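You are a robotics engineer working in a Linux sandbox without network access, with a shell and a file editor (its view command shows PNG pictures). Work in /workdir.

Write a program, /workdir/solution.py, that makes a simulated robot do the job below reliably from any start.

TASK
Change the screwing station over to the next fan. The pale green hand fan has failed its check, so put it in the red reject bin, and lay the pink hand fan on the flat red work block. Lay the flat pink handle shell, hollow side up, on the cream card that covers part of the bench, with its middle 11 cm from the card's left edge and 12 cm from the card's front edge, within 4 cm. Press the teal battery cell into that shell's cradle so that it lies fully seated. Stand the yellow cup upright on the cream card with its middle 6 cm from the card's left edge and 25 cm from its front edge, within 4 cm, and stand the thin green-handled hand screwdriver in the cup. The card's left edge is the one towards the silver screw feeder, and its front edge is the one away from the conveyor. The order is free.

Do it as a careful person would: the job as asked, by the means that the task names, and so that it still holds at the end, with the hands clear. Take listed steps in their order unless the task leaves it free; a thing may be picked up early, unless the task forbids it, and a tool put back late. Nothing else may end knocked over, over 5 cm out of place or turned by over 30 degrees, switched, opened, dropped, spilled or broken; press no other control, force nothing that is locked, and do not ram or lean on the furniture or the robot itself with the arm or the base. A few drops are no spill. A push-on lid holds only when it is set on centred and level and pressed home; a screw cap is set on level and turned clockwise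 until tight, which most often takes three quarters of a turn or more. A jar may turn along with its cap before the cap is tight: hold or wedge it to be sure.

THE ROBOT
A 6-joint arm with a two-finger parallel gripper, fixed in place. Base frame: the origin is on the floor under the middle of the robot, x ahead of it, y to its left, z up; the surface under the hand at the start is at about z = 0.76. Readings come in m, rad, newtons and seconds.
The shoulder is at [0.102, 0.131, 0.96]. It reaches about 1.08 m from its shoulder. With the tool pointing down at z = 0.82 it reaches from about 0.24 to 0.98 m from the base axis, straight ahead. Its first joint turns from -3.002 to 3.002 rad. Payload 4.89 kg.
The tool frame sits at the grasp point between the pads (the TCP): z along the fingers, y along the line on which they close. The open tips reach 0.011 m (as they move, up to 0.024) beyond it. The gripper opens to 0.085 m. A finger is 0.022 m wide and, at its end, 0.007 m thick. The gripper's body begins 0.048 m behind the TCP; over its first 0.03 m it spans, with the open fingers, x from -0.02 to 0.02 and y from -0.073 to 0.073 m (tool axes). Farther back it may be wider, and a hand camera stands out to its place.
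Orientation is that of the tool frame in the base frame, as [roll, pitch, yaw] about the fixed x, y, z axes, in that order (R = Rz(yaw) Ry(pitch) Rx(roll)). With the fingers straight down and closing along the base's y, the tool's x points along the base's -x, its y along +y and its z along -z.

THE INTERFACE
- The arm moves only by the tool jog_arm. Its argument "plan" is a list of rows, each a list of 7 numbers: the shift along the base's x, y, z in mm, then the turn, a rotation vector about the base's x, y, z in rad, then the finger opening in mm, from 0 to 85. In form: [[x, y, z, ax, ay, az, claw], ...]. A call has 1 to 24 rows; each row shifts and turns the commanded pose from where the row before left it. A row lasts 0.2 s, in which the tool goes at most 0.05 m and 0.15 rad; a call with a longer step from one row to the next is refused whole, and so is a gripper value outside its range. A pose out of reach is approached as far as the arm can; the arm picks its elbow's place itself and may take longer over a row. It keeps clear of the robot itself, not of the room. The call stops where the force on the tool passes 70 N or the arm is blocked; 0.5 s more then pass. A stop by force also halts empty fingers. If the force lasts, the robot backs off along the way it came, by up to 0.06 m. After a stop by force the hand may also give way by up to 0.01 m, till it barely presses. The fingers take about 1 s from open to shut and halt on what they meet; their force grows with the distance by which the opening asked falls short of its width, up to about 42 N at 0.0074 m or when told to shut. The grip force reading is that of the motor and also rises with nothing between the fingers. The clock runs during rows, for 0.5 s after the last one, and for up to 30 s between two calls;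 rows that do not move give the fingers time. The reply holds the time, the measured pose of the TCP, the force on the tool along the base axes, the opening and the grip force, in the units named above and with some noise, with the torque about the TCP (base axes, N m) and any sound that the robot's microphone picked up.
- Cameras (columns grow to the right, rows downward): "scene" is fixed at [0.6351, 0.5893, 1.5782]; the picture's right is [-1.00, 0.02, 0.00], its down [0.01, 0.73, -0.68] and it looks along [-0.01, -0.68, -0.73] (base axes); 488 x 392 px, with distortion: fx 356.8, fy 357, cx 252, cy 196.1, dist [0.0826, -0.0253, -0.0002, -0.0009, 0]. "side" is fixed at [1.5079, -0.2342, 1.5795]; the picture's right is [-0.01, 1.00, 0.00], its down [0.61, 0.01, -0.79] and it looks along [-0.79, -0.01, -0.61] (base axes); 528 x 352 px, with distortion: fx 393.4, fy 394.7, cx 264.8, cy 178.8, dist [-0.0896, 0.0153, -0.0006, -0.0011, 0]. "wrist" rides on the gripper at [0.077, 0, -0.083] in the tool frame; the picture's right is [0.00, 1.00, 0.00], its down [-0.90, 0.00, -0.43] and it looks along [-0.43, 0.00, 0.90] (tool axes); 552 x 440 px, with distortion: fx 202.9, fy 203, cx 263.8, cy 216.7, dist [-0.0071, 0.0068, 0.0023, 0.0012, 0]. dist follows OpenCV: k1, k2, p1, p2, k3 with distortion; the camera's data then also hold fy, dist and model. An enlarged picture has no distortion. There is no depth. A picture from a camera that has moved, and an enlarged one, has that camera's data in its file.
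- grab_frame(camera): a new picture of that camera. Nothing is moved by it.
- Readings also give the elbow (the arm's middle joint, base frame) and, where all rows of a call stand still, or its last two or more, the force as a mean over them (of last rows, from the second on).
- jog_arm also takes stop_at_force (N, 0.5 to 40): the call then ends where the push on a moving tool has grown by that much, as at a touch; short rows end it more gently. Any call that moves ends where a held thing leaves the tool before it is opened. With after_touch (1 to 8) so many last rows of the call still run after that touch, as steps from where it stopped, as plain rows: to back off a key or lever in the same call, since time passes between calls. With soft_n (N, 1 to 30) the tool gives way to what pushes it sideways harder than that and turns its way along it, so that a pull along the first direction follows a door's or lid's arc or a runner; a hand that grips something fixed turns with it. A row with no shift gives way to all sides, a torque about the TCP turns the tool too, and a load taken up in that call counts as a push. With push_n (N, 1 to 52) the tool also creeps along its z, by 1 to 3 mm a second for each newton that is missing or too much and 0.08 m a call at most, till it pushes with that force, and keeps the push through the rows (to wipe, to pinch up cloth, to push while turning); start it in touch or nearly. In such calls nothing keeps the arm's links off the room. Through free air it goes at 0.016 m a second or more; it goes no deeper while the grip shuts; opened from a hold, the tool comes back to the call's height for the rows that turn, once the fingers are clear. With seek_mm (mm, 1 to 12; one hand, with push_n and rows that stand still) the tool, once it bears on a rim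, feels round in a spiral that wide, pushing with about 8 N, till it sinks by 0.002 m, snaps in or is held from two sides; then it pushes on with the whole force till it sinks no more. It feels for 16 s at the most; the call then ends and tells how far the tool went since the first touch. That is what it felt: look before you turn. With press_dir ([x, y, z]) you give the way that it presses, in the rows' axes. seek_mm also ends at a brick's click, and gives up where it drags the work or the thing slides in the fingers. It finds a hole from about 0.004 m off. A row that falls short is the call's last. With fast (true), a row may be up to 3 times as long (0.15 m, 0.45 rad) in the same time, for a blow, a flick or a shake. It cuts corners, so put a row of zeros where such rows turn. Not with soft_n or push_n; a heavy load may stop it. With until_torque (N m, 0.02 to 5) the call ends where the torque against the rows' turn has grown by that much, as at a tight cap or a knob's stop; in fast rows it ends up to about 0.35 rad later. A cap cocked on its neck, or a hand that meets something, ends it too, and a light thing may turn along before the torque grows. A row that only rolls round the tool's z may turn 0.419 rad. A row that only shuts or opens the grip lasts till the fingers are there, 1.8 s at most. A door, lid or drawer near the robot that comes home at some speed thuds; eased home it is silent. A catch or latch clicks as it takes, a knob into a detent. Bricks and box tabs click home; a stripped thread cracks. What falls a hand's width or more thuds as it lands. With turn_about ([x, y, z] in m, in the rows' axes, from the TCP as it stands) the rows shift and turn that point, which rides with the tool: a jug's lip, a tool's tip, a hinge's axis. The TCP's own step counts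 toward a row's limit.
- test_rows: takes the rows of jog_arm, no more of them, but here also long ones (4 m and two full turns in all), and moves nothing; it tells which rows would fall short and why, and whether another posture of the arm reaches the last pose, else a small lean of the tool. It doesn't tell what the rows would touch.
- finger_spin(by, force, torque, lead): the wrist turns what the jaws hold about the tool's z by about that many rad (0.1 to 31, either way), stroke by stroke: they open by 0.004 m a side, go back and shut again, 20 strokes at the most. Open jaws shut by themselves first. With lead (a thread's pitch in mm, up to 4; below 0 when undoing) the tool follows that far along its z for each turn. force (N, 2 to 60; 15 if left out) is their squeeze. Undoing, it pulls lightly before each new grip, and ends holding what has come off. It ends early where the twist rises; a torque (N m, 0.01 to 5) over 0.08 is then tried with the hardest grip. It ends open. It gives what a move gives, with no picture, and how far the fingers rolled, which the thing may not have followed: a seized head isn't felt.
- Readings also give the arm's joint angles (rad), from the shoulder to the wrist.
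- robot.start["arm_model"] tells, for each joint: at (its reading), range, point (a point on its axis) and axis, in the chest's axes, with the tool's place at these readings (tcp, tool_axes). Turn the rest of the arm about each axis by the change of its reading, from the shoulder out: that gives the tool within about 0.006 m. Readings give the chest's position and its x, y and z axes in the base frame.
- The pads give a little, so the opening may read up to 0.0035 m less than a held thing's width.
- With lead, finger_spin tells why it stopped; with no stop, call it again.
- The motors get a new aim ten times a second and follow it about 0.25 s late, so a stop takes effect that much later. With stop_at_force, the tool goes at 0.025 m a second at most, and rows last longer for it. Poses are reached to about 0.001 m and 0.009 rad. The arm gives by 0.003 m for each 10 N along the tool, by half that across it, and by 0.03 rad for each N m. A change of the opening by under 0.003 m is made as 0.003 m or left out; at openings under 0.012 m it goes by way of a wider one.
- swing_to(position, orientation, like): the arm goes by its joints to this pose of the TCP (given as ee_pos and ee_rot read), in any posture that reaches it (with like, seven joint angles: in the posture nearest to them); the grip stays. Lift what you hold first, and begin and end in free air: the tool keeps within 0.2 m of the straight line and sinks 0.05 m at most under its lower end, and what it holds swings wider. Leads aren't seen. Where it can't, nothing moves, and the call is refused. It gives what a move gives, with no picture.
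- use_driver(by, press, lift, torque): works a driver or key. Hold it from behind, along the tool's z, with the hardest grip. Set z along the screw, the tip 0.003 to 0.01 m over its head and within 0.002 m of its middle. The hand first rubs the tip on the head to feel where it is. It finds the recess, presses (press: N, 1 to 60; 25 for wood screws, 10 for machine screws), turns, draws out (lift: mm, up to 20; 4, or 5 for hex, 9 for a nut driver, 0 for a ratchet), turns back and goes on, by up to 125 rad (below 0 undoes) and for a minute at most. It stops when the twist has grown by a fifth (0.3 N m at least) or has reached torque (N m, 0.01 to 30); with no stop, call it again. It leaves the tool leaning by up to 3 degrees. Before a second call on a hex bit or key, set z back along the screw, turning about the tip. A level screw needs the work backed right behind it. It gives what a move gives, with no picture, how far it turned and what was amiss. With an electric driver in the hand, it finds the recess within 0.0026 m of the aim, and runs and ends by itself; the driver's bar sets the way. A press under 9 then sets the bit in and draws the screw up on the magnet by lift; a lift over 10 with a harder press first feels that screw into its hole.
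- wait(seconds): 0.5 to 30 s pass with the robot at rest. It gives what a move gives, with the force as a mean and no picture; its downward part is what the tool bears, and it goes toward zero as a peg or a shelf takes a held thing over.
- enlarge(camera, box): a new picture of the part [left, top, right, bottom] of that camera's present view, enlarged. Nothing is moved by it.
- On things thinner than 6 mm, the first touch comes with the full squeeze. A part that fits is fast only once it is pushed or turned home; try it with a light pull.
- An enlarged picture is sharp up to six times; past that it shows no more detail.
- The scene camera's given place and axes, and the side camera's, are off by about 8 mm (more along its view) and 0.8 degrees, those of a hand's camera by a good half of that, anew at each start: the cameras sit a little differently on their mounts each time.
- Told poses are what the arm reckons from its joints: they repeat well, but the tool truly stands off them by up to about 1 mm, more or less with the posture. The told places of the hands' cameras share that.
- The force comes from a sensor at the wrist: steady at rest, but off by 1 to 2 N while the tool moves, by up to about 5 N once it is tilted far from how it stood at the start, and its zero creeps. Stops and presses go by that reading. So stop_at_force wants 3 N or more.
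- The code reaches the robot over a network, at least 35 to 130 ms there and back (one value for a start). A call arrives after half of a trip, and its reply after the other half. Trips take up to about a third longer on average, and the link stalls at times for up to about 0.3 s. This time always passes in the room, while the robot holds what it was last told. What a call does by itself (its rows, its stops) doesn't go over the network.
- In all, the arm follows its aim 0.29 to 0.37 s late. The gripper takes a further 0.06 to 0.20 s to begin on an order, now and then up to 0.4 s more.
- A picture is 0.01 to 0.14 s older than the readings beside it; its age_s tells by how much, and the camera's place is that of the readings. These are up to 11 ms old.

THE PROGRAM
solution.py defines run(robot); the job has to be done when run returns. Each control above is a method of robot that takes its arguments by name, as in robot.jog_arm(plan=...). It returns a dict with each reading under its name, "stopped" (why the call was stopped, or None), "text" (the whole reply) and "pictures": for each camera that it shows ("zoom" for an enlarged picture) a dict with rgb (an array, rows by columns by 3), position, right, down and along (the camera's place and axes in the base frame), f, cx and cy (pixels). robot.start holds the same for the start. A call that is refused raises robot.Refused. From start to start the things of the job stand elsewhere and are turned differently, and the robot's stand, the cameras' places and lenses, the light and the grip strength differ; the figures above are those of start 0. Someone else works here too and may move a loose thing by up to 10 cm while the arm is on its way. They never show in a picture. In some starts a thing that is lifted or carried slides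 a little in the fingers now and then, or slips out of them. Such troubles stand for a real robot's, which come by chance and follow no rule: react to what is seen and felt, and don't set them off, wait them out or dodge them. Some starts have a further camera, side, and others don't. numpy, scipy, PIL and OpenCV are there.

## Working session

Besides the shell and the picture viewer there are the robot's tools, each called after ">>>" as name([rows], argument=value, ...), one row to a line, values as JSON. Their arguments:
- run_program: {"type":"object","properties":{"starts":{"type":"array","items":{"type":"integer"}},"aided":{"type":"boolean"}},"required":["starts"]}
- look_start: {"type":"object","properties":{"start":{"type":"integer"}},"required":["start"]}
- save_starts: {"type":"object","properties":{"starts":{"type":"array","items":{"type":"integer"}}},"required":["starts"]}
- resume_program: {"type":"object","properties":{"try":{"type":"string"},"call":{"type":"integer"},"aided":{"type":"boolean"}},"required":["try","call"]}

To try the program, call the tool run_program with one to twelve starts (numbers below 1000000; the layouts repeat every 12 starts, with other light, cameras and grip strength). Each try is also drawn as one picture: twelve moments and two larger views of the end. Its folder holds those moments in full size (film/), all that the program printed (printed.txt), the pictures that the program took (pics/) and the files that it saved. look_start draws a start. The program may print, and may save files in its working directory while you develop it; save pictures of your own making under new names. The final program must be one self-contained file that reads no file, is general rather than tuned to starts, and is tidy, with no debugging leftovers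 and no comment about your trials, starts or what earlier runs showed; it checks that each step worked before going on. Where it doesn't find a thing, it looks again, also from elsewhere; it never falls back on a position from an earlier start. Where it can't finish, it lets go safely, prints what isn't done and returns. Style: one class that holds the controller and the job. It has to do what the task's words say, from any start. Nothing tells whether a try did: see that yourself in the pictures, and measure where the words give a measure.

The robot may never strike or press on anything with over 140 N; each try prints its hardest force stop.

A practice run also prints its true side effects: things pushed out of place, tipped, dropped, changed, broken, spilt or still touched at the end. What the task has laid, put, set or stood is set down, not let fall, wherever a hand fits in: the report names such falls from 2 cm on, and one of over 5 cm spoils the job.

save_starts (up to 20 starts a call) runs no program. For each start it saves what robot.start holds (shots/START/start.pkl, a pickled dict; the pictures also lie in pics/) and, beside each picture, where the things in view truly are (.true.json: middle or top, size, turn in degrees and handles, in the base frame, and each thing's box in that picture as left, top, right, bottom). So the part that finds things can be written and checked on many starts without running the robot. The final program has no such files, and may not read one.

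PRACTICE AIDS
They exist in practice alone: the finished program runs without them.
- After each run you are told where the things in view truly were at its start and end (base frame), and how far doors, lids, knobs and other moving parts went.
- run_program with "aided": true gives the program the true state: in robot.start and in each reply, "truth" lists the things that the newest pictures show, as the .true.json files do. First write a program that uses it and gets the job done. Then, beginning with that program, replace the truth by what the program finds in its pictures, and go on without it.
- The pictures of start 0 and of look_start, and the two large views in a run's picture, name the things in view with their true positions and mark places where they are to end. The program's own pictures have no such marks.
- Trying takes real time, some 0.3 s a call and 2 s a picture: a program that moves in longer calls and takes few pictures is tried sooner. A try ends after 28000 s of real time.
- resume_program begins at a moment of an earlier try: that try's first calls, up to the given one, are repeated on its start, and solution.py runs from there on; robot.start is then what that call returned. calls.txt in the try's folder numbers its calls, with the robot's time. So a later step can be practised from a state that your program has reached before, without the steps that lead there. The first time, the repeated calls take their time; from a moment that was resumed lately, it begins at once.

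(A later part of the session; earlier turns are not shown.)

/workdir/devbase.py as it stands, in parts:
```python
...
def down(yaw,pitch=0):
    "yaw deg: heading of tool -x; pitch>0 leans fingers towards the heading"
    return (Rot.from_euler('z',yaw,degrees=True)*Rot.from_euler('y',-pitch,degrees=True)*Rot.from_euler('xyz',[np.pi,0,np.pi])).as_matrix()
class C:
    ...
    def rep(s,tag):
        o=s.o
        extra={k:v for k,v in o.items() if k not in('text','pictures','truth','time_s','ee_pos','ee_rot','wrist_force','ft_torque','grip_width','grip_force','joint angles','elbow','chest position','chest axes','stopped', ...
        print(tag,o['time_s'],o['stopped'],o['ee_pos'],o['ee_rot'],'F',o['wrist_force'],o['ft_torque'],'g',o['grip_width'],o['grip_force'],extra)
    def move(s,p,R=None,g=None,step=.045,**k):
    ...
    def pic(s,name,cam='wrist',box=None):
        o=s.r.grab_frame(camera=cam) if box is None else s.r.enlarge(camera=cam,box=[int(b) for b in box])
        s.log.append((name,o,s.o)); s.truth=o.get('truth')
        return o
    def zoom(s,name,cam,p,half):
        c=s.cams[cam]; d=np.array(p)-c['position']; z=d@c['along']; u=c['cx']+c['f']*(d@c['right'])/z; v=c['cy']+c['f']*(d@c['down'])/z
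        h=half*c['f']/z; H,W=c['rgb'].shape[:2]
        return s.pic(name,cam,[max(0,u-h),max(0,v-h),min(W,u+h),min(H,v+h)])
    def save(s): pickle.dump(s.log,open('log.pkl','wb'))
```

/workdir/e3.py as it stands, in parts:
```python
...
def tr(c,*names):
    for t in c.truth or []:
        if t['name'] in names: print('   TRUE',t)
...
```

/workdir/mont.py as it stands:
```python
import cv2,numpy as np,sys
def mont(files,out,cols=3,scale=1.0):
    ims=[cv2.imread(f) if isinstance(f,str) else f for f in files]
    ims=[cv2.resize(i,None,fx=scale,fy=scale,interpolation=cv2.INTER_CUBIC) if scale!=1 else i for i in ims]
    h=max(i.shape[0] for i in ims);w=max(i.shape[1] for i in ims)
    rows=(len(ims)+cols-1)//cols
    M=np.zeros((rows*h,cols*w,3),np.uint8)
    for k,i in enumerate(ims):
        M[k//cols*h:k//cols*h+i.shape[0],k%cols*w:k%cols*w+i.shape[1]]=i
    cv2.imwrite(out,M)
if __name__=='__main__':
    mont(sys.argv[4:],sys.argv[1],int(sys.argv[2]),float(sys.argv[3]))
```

```bash
cd /workdir; sed -e "s/the force on the tool changed by as much as was asked; the commanded pose now lies on the row's line, as far along as the tool got/FS/g" -e "s/'size': \[[^]]*\], //" runs/004_start0/printed.txt | grep -v "'top'" | awk '/^jog/ && /None/ {next} {print}' | cut -c1-230 | head -75; cat > vlog.py <<'E'
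import pickle,sys,cv2,re
from mont import mont
L=pickle.load(open(sys.argv[1]+'/log.pkl','rb'))
ims=[]
for n,o,s in L:
    if re.fullmatch(sys.argv[2],n):
        im=list(o['pictures'].values())[0]['rgb'][...,::-1].copy()
        cv2.putText(im,n,(5,20),0,.7,(0,255,255),2); ims.append(im)
mont(ims,'v/a.png',int(sys.argv[3]),float(sys.argv[4]))
E
python3 vlog.py runs/004_start0 'g0s|g1s?|g2s|g4s?|g5|p4s?|b3z|b4s|b6z|b7s|c2|d1s|d3' 4 0.8
```

```text
jog 5.0 stopped in row 11: FS [0.4997, -0.1195, 0.7837] [-3.14, 0.0, 3.142] F [0.2, 0.8, 0.8] [-0.12, 0.05, 0.0] g 0.0 29.7 {'stopped in row 11': "FS"}
wait 6.0 None [0.4998, -0.1195, 0.7837] [-3.14, 0.0, 3.142] F [0.7, 0.8, 0.9] [-0.12, 0.12, -0.01] g 0.0 29.5 {'mean force': [0.24, 0.67, 0.8]}
wait 8.0 None [0.4997, -0.1196, 0.7859] [-3.14, 0.0, 3.142] F [-0.1, 0.2, 0.3] [-0.06, 0.01, -0.01] g 0.0 29.7 {'mean force': [-0.19, 0.13, 0.1]}
grip 10 15.1 None [0.8464, -0.2135, 0.8383] [3.138, -0.003, -2.36] F [-0.2, 0.3, 1.1] [-0.07, 0.02, 0.0] g 0.0241 41.5 {'mean force': [0.04, -0.13, 1.19]}
wait 16.2 None [0.8464, -0.2135, 0.8383] [3.138, -0.003, -2.36] F [-0.2, 0.3, 1.5] [-0.05, 0.02, 0.01] g 0.0241 41.7 {'mean force': [-0.17, -0.01, 1.21]}
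wait 18.8 None [0.8463, -0.2132, 0.868] [3.138, -0.002, -2.36] F [-0.7, -0.1, -1.6] [0.04, -0.11, -0.02] g 0.0241 41.3 {'mean force': [-0.38, -0.08, -1.75]}
   TRUE {'name': 'finished hand fan', 'centre': [0.846, -0.213, 0.951], 'yaw': -135.0, 'tilt': 0, 'foot_top_z': [0.93, 0.971]}
jog 29.8 stopped in row 15: FS [0.8119, 0.1266, 0.835] [3.136, 0.169, 2.59] F [-0.7, -0.3, 1.4] [0.12, 0.04, 0.02] g 0.0241 41.7 {'stopped in row 15': "FS"}
   TRUE {'name': 'finished hand fan', 'centre': [0.816, 0.124, 0.807], 'yaw': 149.0, 'tilt': 10, 'foot_top_z': [0.778, 0.837]}
grip 36 31.0 None [0.8119, 0.1268, 0.835] [-3.138, 0.173, 2.592] F [-0.6, 0.3, 0.6] [-0.03, -0.04, 0.01] g 0.0365 0.0 {'mean force': [-0.45, 0.02, 0.7]}
   TRUE {'name': 'finished hand fan', 'centre': [0.822, 0.121, 0.787], 'yaw': 150.0, 'tilt': 4, 'foot_top_z': [0.764, 0.811]}
   TRUE {'name': 'reject bin', 'centre': [0.786, 0.142, 0.822], 'yaw': 58.0, 'tilt': 0, 'foot_top_z': [0.76, 0.885], 'handles': [[0.883, 0.082, 0.825]]}
grip 10 40.9 None [0.6853, -0.4858, 0.8058] [3.141, 0.004, 2.145] F [-0.6, 0.0, 1.2] [-0.11, 0.01, 0.03] g 0.0244 41.4 {'mean force': [-0.56, 0.46, 0.88], 'heard': 'click'}
wait 42.0 None [0.6853, -0.4857, 0.8058] [3.141, 0.004, 2.145] F [-1.4, 0.3, 1.1] [-0.16, -0.1, 0.02] g 0.0244 42.0 {'mean force': [-0.81, 0.19, 1.22]}
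wait 44.6 None [0.6851, -0.4852, 0.835] [3.14, 0.002, 2.145] F [0.0, 0.1, -1.2] [0.02, 0.05, 0.01] g 0.0244 41.7 {'mean force': [-0.31, 0.01, -1.24]}
   TRUE {'name': 'screwless hand fan', 'centre': [0.684, -0.485, 0.883], 'yaw': -57.0, 'tilt': 3, 'foot_top_z': [0.86, 0.907]}
jog 54.3 stopped in row 9: FS [0.8269, -0.1906, 0.8353] [-3.14, 0.002, 2.351] F [0.3, 0.1, 0.4] [-0.01, 0.06, 0.01] g 0.0244 42.1 {'stopped in row 9': "FS"}
grip 44 55.6 None [0.8269, -0.1906, 0.8345] [-3.14, 0.002, 2.351] F [0.0, -0.2, 0.6] [0.02, 0.03, -0.01] g 0.0444 0.0 {'mean force': [-0.11, -0.14, 0.48]}
   TRUE {'name': 'screwless hand fan', 'centre': [0.826, -0.191, 0.813], 'yaw': -45.0, 'tilt': 4, 'foot_top_z': [0.789, 0.836]}
   TRUE {'name': 'red work block', 'centre': [0.848, -0.212, 0.775], 'yaw': -132.0, 'tilt': 0, 'foot_top_z': [0.76, 0.79]}
grip 34 62.8 None [0.5278, -0.2064, 0.7844] [-3.142, -0.004, 2.409] F [0.2, 0.7, 0.9] [-0.09, 0.06, 0.0] g 0.04 24.2 {'mean force': [-0.27, 0.55, 1.04]}
wait 63.8 None [0.5278, -0.2064, 0.7844] [-3.142, -0.004, 2.409] F [-0.2, 0.8, 1.0] [-0.12, 0.01, -0.01] g 0.04 24.3 {'mean force': [-0.32, 0.59, 1.03]}
   TRUE {'name': 'handle shell', 'centre': [0.528, -0.206, 0.836], 'yaw': -42.0, 'tilt': 0, 'foot_top_z': [0.83, 0.842]}
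jog 71.7 stopped in row 9: FS [0.6364, -0.4522, 0.7848] [3.14, -0.003, -2.356] F [-0.5, 0.9, 1.2] [-0.11, -0.06, -0.01] g 0.04 24.4 {'stopped in row 9': "FS"}
grip 56 73.0 None [0.6364, -0.4522, 0.7848] [3.14, -0.003, -2.356] F [-0.6, 0.8, 0.7] [-0.11, -0.06, -0.01] g 0.056 0.1 {'mean force': [-0.45, 0.55, 0.87]}
   TRUE {'name': 'handle shell', 'centre': [0.636, -0.452, 0.766], 'yaw': 45.0, 'tilt': 0, 'foot_top_z': [0.76, 0.772]}
grip 8 79.7 None [0.6007, -0.1942, 0.7878] [3.14, 0.005, 2.318] F [-0.7, 0.2, 0.3] [-0.02, -0.04, -0.01] g 0.0177 34.4 {'mean force': [-0.73, 0.15, 0.53]}
wait 80.8 None [0.6007, -0.1942, 0.7878] [3.14, 0.005, 2.318] F [-0.4, 0.0, 0.4] [0.01, -0.02, -0.01] g 0.0177 34.5 {'mean force': [-0.7, 0.19, 0.44]}
   TRUE {'name': 'battery cell', 'centre': [0.601, -0.194, 0.839], 'yaw': 43.0, 'tilt': 90, 'foot_top_z': [0.828, 0.85]}
jog 90.8 stopped in row 18: FS [0.6261, -0.4627, 0.7907] [3.14, -0.002, -2.358] F [-0.8, -0.2, 1.6] [0.0, -0.09, 0.03] g 0.0177 34.4 {'stopped in row 18': "FS"}
wait 91.9 None [0.6261, -0.4627, 0.7907] [3.14, -0.002, -2.358] F [-0.5, -0.3, 1.1] [0.03, -0.06, 0.02] g 0.0177 33.8 {'mean force': [-0.63, -0.02, 1.24]}
   TRUE {'name': 'handle shell', 'centre': [0.637, -0.452, 0.767], 'yaw': 45.0, 'tilt': 2, 'foot_top_z': [0.76, 0.774]}
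   TRUE {'name': 'battery cell', 'centre': [0.626, -0.463, 0.772], 'yaw': 135.0, 'tilt': 90, 'foot_top_z': [0.761, 0.783]}
press 93.0 None [0.6262, -0.4627, 0.7906] [-3.142, -0.002, -2.358] F [-0.5, -0.1, 3.1] [-0.04, -0.1, 0.02] g 0.0177 33.8 {}
press 93.8 None [0.6262, -0.4628, 0.7905] [-3.141, -0.002, -2.356] F [-0.7, 0.6, 5.2] [-0.07, -0.06, 0.01] g 0.0177 34.5 {}
press 94.7 None [0.6263, -0.4629, 0.7904] [-3.14, -0.002, -2.356] F [-1.1, 0.7, 7.6] [-0.06, -0.1, 0.03] g 0.0177 33.8 {}
press 95.6 None [0.6264, -0.463, 0.7903] [-3.138, 0.0, -2.356] F [-1.8, 1.1, 9.6] [-0.06, -0.17, 0.02] g 0.0177 34.2 {}
press 96.5 None [0.6264, -0.4631, 0.7902] [-3.135, 0.0, -2.356] F [-0.4, 1.4, 10.5] [-0.1, -0.25, 0.03] g 0.0177 33.9 {}
press 97.4 None [0.6264, -0.4633, 0.7903] [-3.133, -0.002, -2.356] F [-0.4, 0.0, 12.4] [-0.15, -0.2, 0.02] g 0.0177 33.9 {}
press 98.3 None [0.6264, -0.4633, 0.7903] [-3.133, -0.002, -2.356] F [-0.5, 0.2, 12.4] [-0.18, -0.2, 0.01] g 0.0177 34.3 {}
press 99.2 None [0.6264, -0.4634, 0.7903] [-3.131, -0.002, -2.356] F [-1.0, 0.6, 14.4] [-0.18, -0.24, 0.02] g 0.0177 34.3 {}
press 100.1 None [0.6265, -0.4635, 0.7902] [-3.129, -0.002, -2.356] F [-1.5, 0.9, 16.2] [-0.14, -0.26, 0.03] g 0.0177 33.9 {}
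press 101.0 None [0.6267, -0.4637, 0.7901] [-3.128, 0.0, -2.356] F [-2.0, 1.5, 17.8] [-0.17, -0.3, 0.02] g 0.0177 33.9 {}
   TRUE {'name': 'handle shell', 'centre': [0.637, -0.453, 0.767], 'yaw': 45.0, 'tilt': 2, 'foot_top_z': [0.76, 0.773]}
   TRUE {'name': 'battery cell', 'centre': [0.627, -0.464, 0.771], 'yaw': 135.0, 'tilt': 90, 'foot_top_z': [0.76, 0.783]}
ease 102.0 None [0.6266, -0.4636, 0.7905] [-3.135, -0.002, -2.356] F [0.6, -0.9, 8.4] [-0.17, -0.24, 0.02] g 0.0177 34.4 {}
grip 22 103.5 None [0.6265, -0.4634, 0.7907] [-3.134, 0.0, -2.358] F [-0.9, 0.5, 1.2] [-0.06, -0.09, 0.01] g 0.0223 0.1 {'mean force': [-0.93, 0.21, 1.35]}
grip 85 106.1 None [0.6257, -0.4629, 0.8166] [-3.141, 0.0, -2.358] F [-0.5, -0.5, 0.2] [0.07, -0.04, 0.01] g 0.0853 0.0 {'mean force': [-0.52, -0.24, 0.5]}
   TRUE {'name': 'handle shell', 'centre': [0.638, -0.454, 0.766], 'yaw': 45.0, 'tilt': 0, 'foot_top_z': [0.76, 0.772]}
   TRUE {'name': 'battery cell', 'centre': [0.627, -0.464, 0.771], 'yaw': 135.0, 'tilt': 90, 'foot_top_z': [0.76, 0.782]}
grip 0 108.4 None [0.6257, -0.4629, 0.8167] [-3.141, 0.0, -2.358] F [-0.5, -0.4, 0.4] [0.06, -0.04, 0.0] g 0.0 30.0 {'mean force': [-0.51, -0.24, 0.44]}
wait 116.3 None [0.6273, -0.4643, 0.8033] [-3.133, 0.0, -2.358] F [-3.5, 3.8, 28.4] [0.05, -0.02, -0.02] g 0.0 32.4 {'mean force': [-3.23, 3.79, 28.26]}
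   TRUE {'name': 'handle shell', 'centre': [0.638, -0.454, 0.766], 'yaw': 45.0, 'tilt': 0, 'foot_top_z': [0.76, 0.772]}
   TRUE {'name': 'battery cell', 'centre': [0.627, -0.464, 0.771], 'yaw': 135.0, 'tilt': 90, 'foot_top_z': [0.76, 0.782]}
grip 68 125.3 None [0.6784, -0.0323, 0.8481] [3.138, 0.206, -3.14] F [-1.0, 0.2, 1.4] [0.0, -0.05, 0.0] g 0.0719 15.9 {'mean force': [-0.67, 0.29, 1.63]}
wait 126.4 None [0.6784, -0.0323, 0.8481] [3.138, 0.206, -3.14] F [-0.9, 0.3, 1.4] [-0.04, -0.03, -0.02] g 0.0719 16.2 {'mean force': [-0.85, 0.07, 1.39]}
wait 129.0 None [0.6782, -0.0323, 0.8776] [3.136, 0.206, -3.14] F [-0.7, 0.2, -1.1] [-0.04, -0.04, -0.02] g 0.0719 16.0 {'mean force': [-0.41, -0.01, -0.94]}
   TRUE {'name': 'screw cup', 'centre': [0.678, -0.032, 0.92], 'yaw': 28.0, 'tilt': 1, 'foot_top_z': [0.87, 0.971]}
jog 138.0 stopped in row 15: FS [0.7644, -0.5091, 0.8491] [-3.141, 0.214, 2.358] F [0.1, -1.0, 1.3] [0.11, 0.06, 0.0] g 0.0719 16.4 {'stopped in row 15': "FS"}
grip 85 139.2 None [0.7644, -0.5091, 0.8491] [-3.141, 0.214, 2.358] F [-0.1, -0.5, 1.6] [0.11, 0.06, -0.01] g 0.0853 0.0 {'mean force': [-0.06, -0.86, 1.31]}
   TRUE {'name': 'screw cup', 'centre': [0.765, -0.51, 0.81], 'yaw': -18.0, 'tilt': 0, 'foot_top_z': [0.76, 0.86]}
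jog 150.4 stopped in row 7: FS [0.6351, -0.1959, 0.7859] [-3.141, -0.429, -0.801] F [-1.3, 0.1, 1.8] [0.07, -0.04, 0.06] g 0.0296 0.2 {'stopped in row 7': "FS"}
wait 151.4 None [0.6351, -0.196, 0.7859] [3.14, -0.429, -0.801] F [-1.3, -0.3, 1.4] [0.07, -0.07, 0.07] g 0.0296 0.1 {'mean force': [-1.14, -0.22, 1.4]}
grip 0 154.0 None [0.6349, -0.1957, 0.788] [3.14, -0.429, -0.801] F [-1.1, -0.2, 1.1] [0.06, -0.05, 0.04] g 0.0099 41.4 {'mean force': [-1.21, -0.32, 1.0]}
wait 155.0 None [0.6349, -0.1957, 0.788] [3.14, -0.429, -0.801] F [-1.4, -0.5, 1.2] [0.11, -0.1, 0.08] g 0.0099 41.8 {'mean force': [-1.24, -0.35, 1.02]}
   TRUE {'name': 'small screwdriver', 'centre': [0.681, -0.242, 0.815], 'yaw': -136.0, 'tilt': 90, 'foot_top_z': [0.81, 0.819]}
   TRUE {'name': 'small screwdriver', 'centre': [0.716, -0.466, 0.965], 'yaw': 44.0, 'tilt': 0, 'foot_top_z': [0.887, 1.042]}
```

View /workdir/v/a.png

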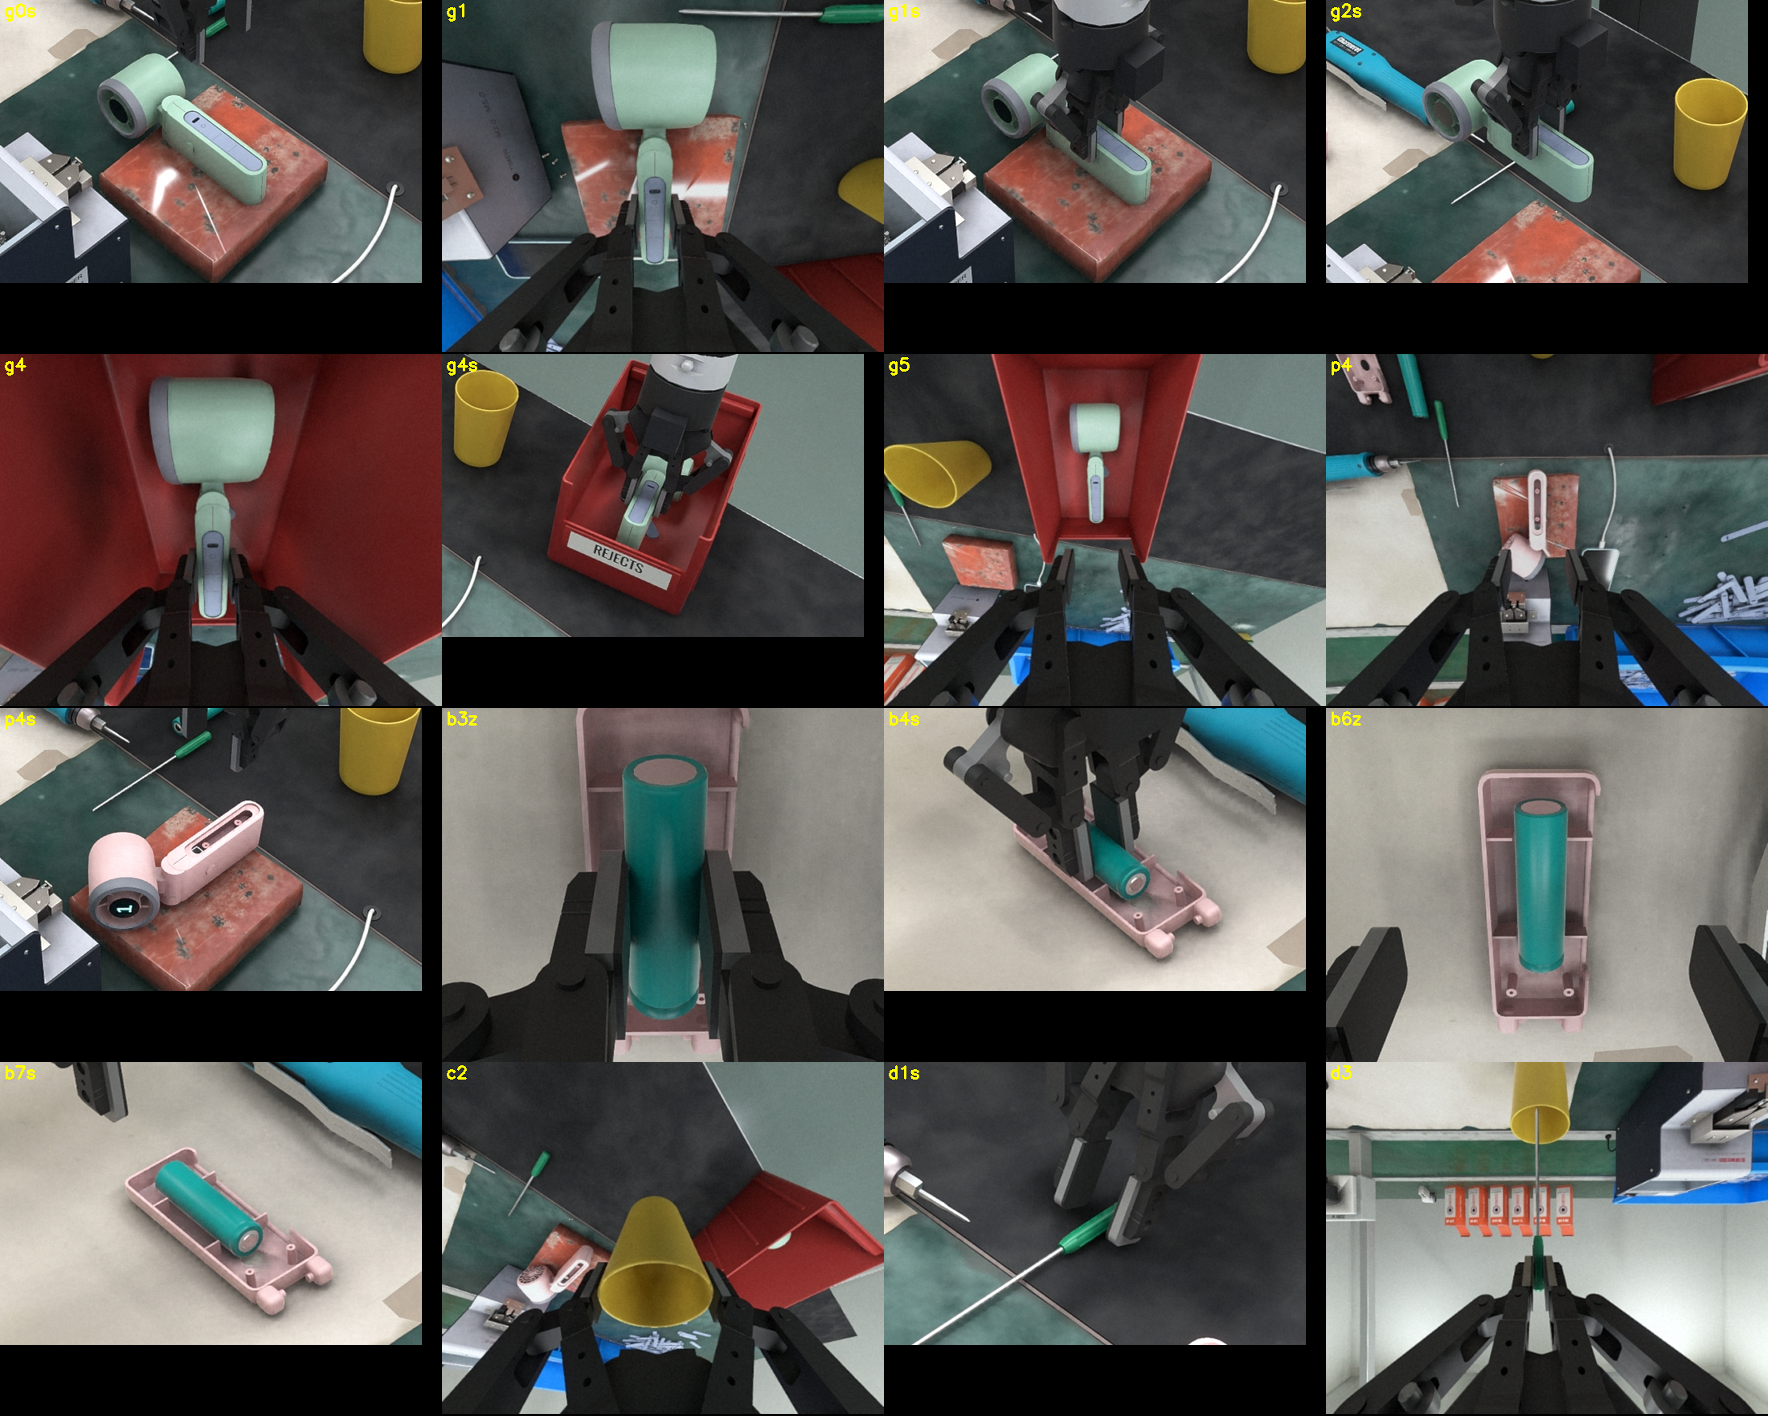

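```bash
cd /workdir; grep -n heard runs/004_start0/printed.txt | cut -c1-250; grep -n "^jog 11" runs/004_start0/printed.txt | cut -c1-250; cat > e4.py <<'E'
def tip(g): return 0.024-0.0571+np.sqrt(0.0571**2-(g/2000-0.006)**2)
def U(a): return np.array([np.cos(np.radians(a)),np.sin(np.radians(a)),0])
Z=np.array([0,0,1.])
def run(robot):
    c=C(robot); c.cams=dict(robot.start['pictures'])
    def look(n,p,yaw,pitch,dist,half):
        R=down(yaw,pitch); ray=R@np.array([0.1,0,1]); cam=np.array(p)-ray*dist
        t=cam-R@np.array([.077,0,-.083])
        c.move(t,R); o=c.pic(n+'w'); c.cams['wrist']=o['pictures']['wrist']; c.zoom(n,'wrist',p,half)
    g=np.array([.825,-.235,.81]); p=np.array([.697,-.505,.785])
    look('g_top',g,45,5,.3,.11)
    look('g_front',g,-45,50,.35,.11)
    look('g_top2',g,-45,5,.3,.11)
    look('g_top3',g,-135,5,.3,.11)
    look('p_top',p,-57,5,.3,.11)
    look('p_side',p,33,50,.35,.11)
    look('p_top2',p,-57,15,.35,.11)
    look('p_side2',p,-147,40,.33,.11)
    look('shell',[.528,-.206,.766],-42,5,.25,.07)
    look('shell2',[.528,-.206,.766],-42,50,.3,.07)
    look('drv',[.68,-.242,.764],-46,5,.25,.09)
    look('cup',[.678,-.032,.81],0,60,.35,.07)
    look('bin',[.786,.142,.82],-32,5,.4,.17)
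    look('bin2',[.786,.142,.82],58,50,.4,.17)
    c.save()
E
cat devbase.py e4.py > solution.py
```

```text
26:grip 10 40.9 None [0.6853, -0.4858, 0.8058] [3.141, 0.004, 2.145] F [-0.6, 0.0, 1.2] [-0.11, 0.01, 0.03] g 0.0244 41.4 {'mean force': [-0.56, 0.46, 0.88], 'heard': 'click'}
89:jog 113.9 None [0.6272, -0.4642, 0.8034] [-3.133, 0.0, -2.358] F [-0.8, 1.4, 22.0] [0.07, 0.04, -0.02] g 0.0 32.1 {}
90:jog 115.2 None [0.6273, -0.4643, 0.8033] [-3.133, 0.0, -2.358] F [-3.2, 3.8, 28.3] [0.08, 0.02, -0.01] g 0.0 31.7 {}
92:jog 118.0 None [0.6258, -0.4625, 0.8691] [-3.136, 0.0, -2.353] F [-0.4, 0.2, 0.7] [-0.03, -0.01, 0.0] g 0.0853 0.0 {}
96:jog 119.2 None [0.6259, -0.4625, 0.9502] [-3.136, 0.0, -2.353] F [-0.7, -0.2, 0.1] [0.04, -0.07, -0.04] g 0.0853 0.1 {}
```

>>> run_program(starts=[0], aided=true)

```text
start 0: the program ran to its end; ended at 42 s after 42 calls; force stops 0; side effects: none; picture: runs/005_start0/film.png
truly, at the start (base frame, m): finished hand fan middle [0.847, -0.214, 0.81], turned -135.0 degrees; reject bin top [0.786, 0.142, 0.764], turned 58.0 degrees; screwless hand fan middle [0.685, -0.485, 0.784], turned -57.0 degrees; red work block top [0.848, -0.212, 0.79], turned -135.0 degrees; handle shell middle [0.528, -0.206, 0.766], turned -42.0 degrees; cream card cover top [0.615, -0.587, 0.76], turned -135.0 degrees; battery cell middle [0.601, -0.194, 0.769], turned 43.0 degrees; handle shell top [0.517, -0.196, 0.762], turned -42.0 degrees; screw cup middle [0.678, -0.032, 0.81], turned 28.0 degrees; small screwdriver middle [0.68, -0.242, 0.764], turned -136.0 degrees; screw cup top [0.678, -0.032, 0.764], turned 28.0 degrees; reject bin middle [0.786, 0.142, 0.822], turned 58.0 degrees; broken strip middle [0.76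, 0.149, 0.765], turned 83.0 degrees
truly, at the end (base frame, m): finished hand fan middle [0.847, -0.214, 0.81], turned -135.0 degrees; reject bin top [0.786, 0.142, 0.764], turned 58.0 degrees; screwless hand fan middle [0.685, -0.485, 0.784], turned -57.0 degrees; red work block top [0.848, -0.212, 0.79], turned -135.0 degrees; handle shell middle [0.528, -0.206, 0.766], turned -42.0 degrees; cream card cover top [0.615, -0.587, 0.76], turned -135.0 degrees; battery cell middle [0.601, -0.194, 0.769], turned 43.0 degrees; handle shell top [0.517, -0.196, 0.762], turned -42.0 degrees; screw cup middle [0.678, -0.032, 0.81], turned 28.0 degrees; small screwdriver middle [0.68, -0.242, 0.764], turned -136.0 degrees; screw cup top [0.678, -0.032, 0.764], turned 28.0 degrees; reject bin middle [0.786, 0.142, 0.822], turned 58.0 degrees; trim strip middle [0.854, -0.206, 0.829], turned -135.0 degrees; broken strip middle [0.76, 0.149, 0.765], turned 83.0 degrees; broken strip middle [0.801, 0.144, 0.765], turned -172.0 degrees; fan head middle [0.784, -0.276, 0.81], turned to 0.0 degrees (shut 0.0, open 80.0)
truly, parts that move: fan head turns from 0 (shut) to 80 (open) degrees: 0 at the start, 0 to 40 on the way, 0 at the end; fan impeller turns from 0 (shut) to 360 (open) degrees: 0 at the start, 0 to 0 on the way, 0 at the end; fan button slides from 0 (shut) to 1 (open) mm: -0 at the start, -0 to -0 on the way, -0 at the end; driver bit turns from 0 (shut) to 360 (open) degrees: -0 at the start, -0 to -0 on the way, -0 at the end; rail brush turns from -30 (shut) to 30 (open) degrees: -0 at the start, -0 to -0 on the way, -0 at the end; feeder switch turns from -12 (shut) to 12 (open) degrees: 12 at the start, 12 to 12 on the way, 12 at the end; start lever turns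 from 0 (shut) to 6 (open) degrees: -0 at the start, -0 to -0 on the way, -0 at the end; feeder drum turns from 0 (shut) to 360 (open) degrees: -0 at the start, -0 to -0 on the way, -0 at the end
jog 2.5 None [0.8869, -0.1734, 1.0358] [3.138, 0.085, -2.356] F [-0.3, 0.7, 0.5] [-0.11, -0.01, -0.02] g 0.0853 0.1 {}
jog 5.9 None [0.731, -0.1407, 1.0674] [3.136, 0.877, 2.351] F [-0.3, -0.2, 0.7] [0.04, 0.06, 0.02] g 0.0853 0.1 {}
jog 8.1 None [0.8865, -0.2965, 1.0333] [-3.133, 0.082, 2.356] F [-0.3, 0.6, -0.6] [-0.08, 0.01, 0.01] g 0.0853 0.1 {}
jog 11.3 None [0.7633, -0.2965, 1.0372] [3.134, 0.09, 0.787] F [-0.2, 0.3, 0.5] [-0.05, -0.01, -0.01] g 0.0853 0.0 {}
jog 14.6 None [0.7443, -0.5784, 1.0105] [-3.138, 0.089, 2.147] F [-0.8, 0.3, 0.5] [-0.03, -0.05, 0.01] g 0.0853 0.1 {}
jog 18.3 None [0.586, -0.5778, 1.0427] [3.142, 0.873, -2.569] F [0.4, -0.7, 2.3] [-0.09, 0.32, 0.05] g 0.0853 0.0 {}
jog 21.7 None [0.718, -0.5378, 1.0717] [3.142, 0.258, 2.149] F [-0.8, -0.1, 0.5] [0.01, -0.08, 0.05] g 0.0853 0.0 {}
jog 24.6 None [0.75, -0.4795, 1.0506] [-3.079, 0.616, 0.94] F [-0.4, -0.3, -0.4] [0.0, -0.04, 0.02] g 0.0853 0.1 {'out of reach, approached as far as the arm can': 'row 10 (row 10: joint 3 at its end (1 is at the shoulder); short by 0.004 m and 0.07 rad)'}
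jog 28.0 None [0.5929, -0.2641, 0.9412] [3.141, 0.094, 2.408] F [0.1, 0.2, 0.5] [-0.03, 0.04, 0.0] g 0.0853 0.1 {}
jog 30.9 None [0.4564, -0.1411, 0.9867] [-3.135, 0.866, 2.412] F [-0.9, 0.2, 1.4] [0.06, 0.02, 0.04] g 0.0853 0.2 {}
jog 33.4 None [0.7399, -0.3048, 0.9395] [-3.138, 0.086, 2.335] F [-0.4, -0.1, 0.3] [-0.03, -0.04, -0.01] g 0.0853 0.1 {}
jog 36.0 None [0.5028, -0.0308, 1.0404] [-3.126, 1.051, -3.125] F [0.6, 0.0, 2.2] [-0.02, 0.38, 0.0] g 0.0853 0.1 {}
jog 38.7 None [0.8613, 0.0949, 1.1455] [3.131, 0.089, 2.578] F [-0.2, 0.6, 0.4] [-0.07, 0.01, 0.0] g 0.0853 0.0 {}
jog 42.2 None [0.6975, -0.0013, 1.1136] [-3.128, 0.871, -2.128] F [0.9, 0.4, 1.6] [-0.2, 0.26, 0.06] g 0.0853 0.2 {}
```

```bash
cd /workdir; python3 vlog.py runs/005_start0 'g_top|g_front|g_top2|p_top|p_side|p_side2|shell|shell2|drv|cup|bin|bin2' 4 0.85
```

```text
(no output)
```

View /workdir/v/a.png

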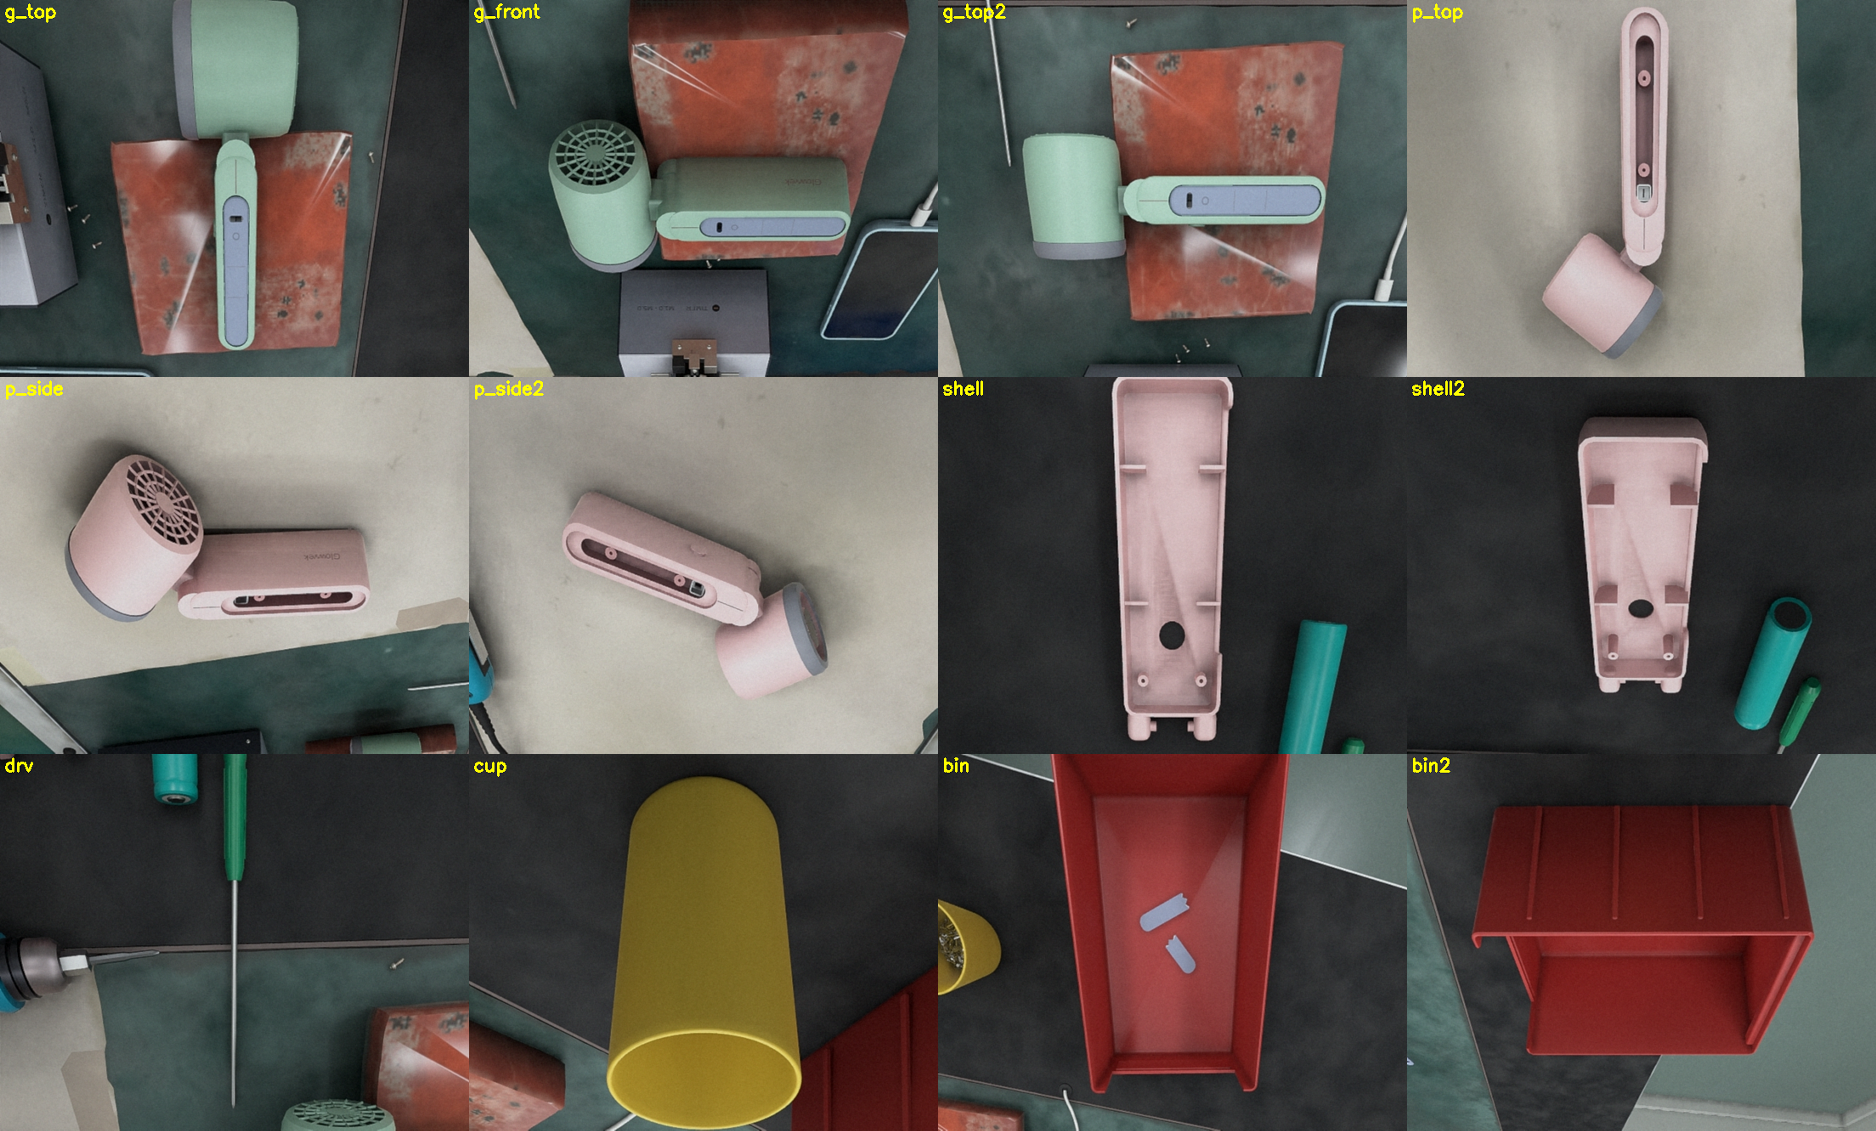

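```bash
cd /workdir; cat > cal.py <<'E'
import pickle,sys,cv2,numpy as np,itertools,time
from scipy.spatial.transform import Rotation as Rot
from scipy.optimize import least_squares
from scipy.sparse import coo_matrix
from scipy.sparse.csgraph import connected_components
def axes(p):
    return Rot.from_matrix(np.stack([p['right'],p['down'],p['along']],1)).as_matrix()
def K(p): return np.array([[p['f'],0,p['cx']],[0,p.get('fy',p['f']),p['cy']],[0,0,1.]])
def rays(p,uv):
    n=cv2.undistortPoints(np.float64(uv).reshape(-1,1,2),K(p),np.float64(p.get('dist',np.zeros(5)))).reshape(-1,2)
    d=np.c_[n,np.ones(len(n))]; return d/np.linalg.norm(d,axis=1,keepdims=True)
def pose(p,m):
    A=axes(p); return p['position']+A@m[:3],A@Rot.from_rotvec(m[3:6]).as_matrix()
def project(p,m,P):
    o,A=pose(p,m); c=(np.asarray(P)-o)@A
    return cv2.projectPoints(c.reshape(-1,1,3),np.zeros(3),np.zeros(3),K(p),np.float64(p.get('dist',np.zeros(5))))[0].reshape(*c.shape[:-1],2)
def calibrate(pics,off=0.0,verbose=True):
    sift=cv2.SIFT_create(1500,contrastThreshold=0.02,enable_precise_upscale=True)
    F=[]
    for p in pics:
        g=cv2.cvtColor(p['rgb'],cv2.COLOR_RGB2GRAY)
        k,d=sift.detectAndCompute(g,None); F.append((rays(p,np.array([q.pt for q in k])+off),d))
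    first=np.cumsum([0]+[len(f[0]) for f in F]); own=np.repeat(np.arange(len(F)),np.diff(first)); D=np.vstack([f[0] for f in F])
    A=np.array([axes(p) for p in pics]); O=np.array([p['position'] for p in pics])
    links=[]
    for i,j in itertools.combinations(range(len(F)),2):
        if np.linalg.norm(O[i]-O[j])<.03: continue
        m=np.array([(a.queryIdx,a.trainIdx) for a,b in cv2.BFMatcher().knnMatch(F[i][1],F[j][1],k=2) if a.distance<.75*b.distance]).reshape(-1,2).astype(int)
        a=F[i][0][m[:,0]]@A[i].T; b=F[j][0][m[:,1]]@A[j].T
        n=np.cross(a,b); s=np.linalg.norm(n,axis=1); gap=np.abs(n@(O[j]-O[i]))/s
        t=(np.cross(O[j]-O[i],b)*n).sum(1)/s**2; z=O[i][2]+t*a[:,2]
        ok=(gap<.025)&(np.abs(z-.8)<.15)&(s>.1)
        links+=list(m[ok]+[first[i],first[j]])
    links=np.array(links)
    _,lab=connected_components(coo_matrix((np.ones(len(links)),links.T),shape=(len(D),)*2),directed=False)
    use=np.unique(links); _,tr=np.unique(lab[use],return_inverse=True); d0=D[use]; v=own[use]
    def tri(m):
        o=O[v]+A[v]@m[:3]; d=np.einsum('nij,nj->ni',A[v],Rot.from_rotvec(m[3:]).apply(d0))
        M=np.eye(3)-d[:,:,None]*d[:,None,:]
        S=np.zeros((tr.max()+1,3,3)); b=np.zeros((tr.max()+1,3,1)); np.add.at(S,tr,M); np.add.at(b,tr,M@o[:,:,None])
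        X=np.linalg.solve(S,b)[...,0]; e=X[tr]-o
        return X,np.cross(e/np.linalg.norm(e,axis=1,keepdims=True),d)
    m=np.zeros(6)
    for sc in(.008,.003,.001):
        r=least_squares(lambda m:np.r_[tri(m)[1].ravel()/sc,m/.02],m,loss='cauchy',x_scale=.001); m=r.x
    X,e=tri(m); e=np.linalg.norm(e,axis=1)
    if verbose: print(len(pics),'obs',len(e),'inl',(e<.002).sum(),'med',np.median(e).round(4),'m',np.round(m*1000,2),'sd',np.round(np.sqrt(np.diag(np.linalg.inv(r.jac.T@r.jac)))*1000,2), 'z',np.round(np.percentile(X[:,2],[10,25,50]),4))
    return m
if __name__=='__main__':
    L=pickle.load(open('runs/005_start0/log.pkl','rb'))
    W=[o['pictures']['wrist'] for n,o,s in L if 'wrist' in o['pictures']]; Zm=[o['pictures']['zoom'] for n,o,s in L if 'zoom' in o['pictures']]
    L2=pickle.load(open('runs/002_start0/log.pkl','rb'))+pickle.load(open('runs/003_start0/log.pkl','rb'))
    W2=[o['pictures']['wrist'] for n,o,s in L2 if 'wrist' in o['pictures']]
    for off in (0,.5):
        for S in (W,Zm,W+Zm,W[:4],W[4:8],W[:4]+Zm[:4],W2[:9]):
            t=time.time(); calibrate(S,off)
    print({k:v for k,v in Zm[0].items() if k!='rgb'},{k:v for k,v in W[0].items() if k!='rgb'})
E
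python3 cal.py
```

```text
14 obs 1030 inl 583 med 0.0015 m [-1.61 -1.84 -7.65 -2.31  7.69  5.27] sd [0.12 0.18 0.13 0.51 0.3  0.23] z [0.7595 0.7651 0.7891]
14 obs 657 inl 499 med 0.0005 m [-1.56 -1.02 -6.4   3.22  7.32  4.18] sd [0.31 0.38 0.41 1.5  0.82 0.83] z [0.7627 0.7884 0.789 ]
28 obs 2051 inl 1128 med 0.0016 m [-1.9  -1.71 -7.52 -0.58  8.21  4.92] sd [0.09 0.14 0.11 0.42 0.28 0.19] z [0.7597 0.7677 0.7891]
4 obs 120 inl 113 med 0.0004 m [-3.2  -1.11 -4.21  5.14 14.01  3.61] sd [0.44 1.32 1.88 2.15 1.96 1.34] z [0.7603 0.7885 0.7891]
4 obs 157 inl 119 med 0.0008 m [-2.58 -2.79 -3.45 -1.9  14.77 -0.04] sd [0.58 0.78 1.57 1.64 2.66 2.12] z [0.7612 0.7696 0.8034]
8 obs 613 inl 509 med 0.0006 m [-2.24 -1.32 -8.17 -0.42 10.96  2.17] sd [0.47 1.06 1.09 2.17 1.91 1.14] z [0.7773 0.7888 0.789 ]
9 obs 511 inl 208 med 0.0029 m [-1.91 -3.02 -3.31 -0.8   8.49  4.27] sd [ 0.2   4.85 10.02  0.52  0.5   0.36] z [0.7521 0.7565 0.7717]
14 obs 1030 inl 588 med 0.0015 m [-2.04 -1.86 -7.55 -0.3   6.98  4.99] sd [0.12 0.17 0.13 0.48 0.3  0.22] z [0.7594 0.7651 0.789 ]
14 obs 657 inl 499 med 0.0004 m [-1.77 -1.3  -6.4   3.2   7.05  4.44] sd [0.31 0.37 0.41 1.5  0.81 0.83] z [0.7625 0.7884 0.789 ]
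28 obs 2052 inl 1127 med 0.0014 m [-1.9  -1.94 -7.28  0.12  6.86  5.14] sd [0.09 0.13 0.11 0.4  0.27 0.19] z [0.7599 0.7681 0.7891]
4 obs 120 inl 115 med 0.0004 m [-3.53 -0.66 -4.57  7.49 12.83  3.59] sd [0.46 1.32 1.84 2.33 1.95 1.3 ] z [0.76   0.7884 0.7891]
4 obs 157 inl 118 med 0.0008 m [-2.54 -2.46 -4.49  0.09 11.6   1.15] sd [0.61 0.8  1.65 1.78 2.77 2.27] z [0.761  0.7694 0.8032]
8 obs 613 inl 510 med 0.0005 m [-2.12 -1.45 -6.73  2.29  9.    2.93] sd [0.42 0.99 1.06 2.   1.74 1.1 ] z [0.7769 0.7888 0.789 ]
9 obs 511 inl 212 med 0.003 m [-2.25 -4.73 -0.18  0.8   7.63  4.4 ] sd [0.2  4.83 9.97 0.5  0.5  0.35] z [0.7483 0.753  0.7678]
{'position': array([ 0.8271, -0.233 ,  1.1107]), 'right': array([-0.707 ,  0.7072,  0.004 ]), 'down': array([0.6113, 0.6081, 0.5064]), 'along': array([ 0.3557,  0.3604, -0.8624]), 'f': 515.7, 'cx': 279.9, 'cy': 533.7, 'age_s': 0.037} {'position': array([ 0.8273, -0.2331,  1.1104]), 'right': array([-0.7073,  0.7069,  0.0047]), 'down': array([0.6116, 0.6084, 0.5058]), 'along': array([ 0.3547,  0.3606, -0.8627]), 'f': 202.9, 'cx': 263.8, 'cy': 216.7, 'fy': 203.0, 'dist': array([-0.0071,  0.0068,  0.0023,  0.0012,  0.    ]), 'model': 'radial', 'age_s': 0.024}
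```

```bash
cd /workdir; sed -i 's/k,d=sift.detectAndCompute(g,None)/vv,uu=np.mgrid[:g.shape[0],:g.shape[1]]; k,d=sift.detectAndCompute(g,np.uint8((vv-p["cy"])\/p["f"]<0.09))/' cal.py; cat > meas.py <<'E'
from cal import *
from mont import mont
L=pickle.load(open('runs/005_start0/log.pkl','rb'))+pickle.load(open('runs/002_start0/log.pkl','rb'))[1:]+pickle.load(open('runs/003_start0/log.pkl','rb'))[7:]
P={}
for n,o,s in L: P.setdefault(n,list(o['pictures'].values())[0])
S=[p for n,p in P.items() if p['position'][2]<1.4]
m=calibrate(S,0); m5=calibrate(S,.5)
np.save('m0.npy',m)
def ortho(n,c,yaw,half,px=600,step=.01,ax=None):
    u=np.array([np.cos(np.radians(yaw)),np.sin(np.radians(yaw)),0]); v=np.cross([0,0,1],u) if ax is None else np.array(ax)
    g=np.linspace(-half,half,px+1); X=np.array(c)+g[None,:,None]*u-g[:,None,None]*v
    uv=project(P[n],m,X).astype(np.float32); im=cv2.remap(P[n]['rgb'][...,::-1],uv,None,cv2.INTER_CUBIC)
    o=im.copy()
    for k in range(-int(half/step),int(half/step)+1):
        q=int(round(px/2+k*step/half*px/2)); col=(0,255,255) if k%5==0 else (255,255,255)
        o[q,:]=col;o[:,q]=col
    im=cv2.addWeighted(im,.65,o,.35,0)
    cv2.putText(im,n+' %.3f mm/px'%(2000*half/px),(5,20),0,.6,(0,255,255),2)
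    return im[:px,:px]
ims=[ortho('g_top2',[.847,-.214,.81],-135,.12),ortho('p_top',[.685,-.485,.789],-57,.12),ortho('p_side2',np.array([.685,-.485,.784])+.012*np.array([.839,.545,0]),-57,.06,ax=[0,0,1]),
 ortho('shellz',[.528,-.206,.772],-42,.075),ortho('drvw',[.68,-.242,.7645],-46,.1),ortho('card',[.615,-.587,.76],45,.3,step=.02),
 ortho('g_top2',[.848,-.212,.79],-132,.1),ortho('binw',[.786,.142,.885],-32,.15),ortho('cup',[.678,-.032,.81],90,.075,ax=[0,0,1])]
mont(ims,'v/a.png',3)
E
python3 meas.py
```

```text
44 obs 3445 inl 1342 med 0.0043 m [-2.29 -1.34 -7.6   0.12  9.14  5.49] sd [0.08 0.09 0.11 0.3  0.25 0.17] z [0.7585 0.7679 0.789 ]
44 obs 3436 inl 1368 med 0.0043 m [-2.19 -1.46 -7.28  1.23  7.65  5.37] sd [0.07 0.08 0.1  0.26 0.21 0.16] z [0.7585 0.7679 0.7889]
```

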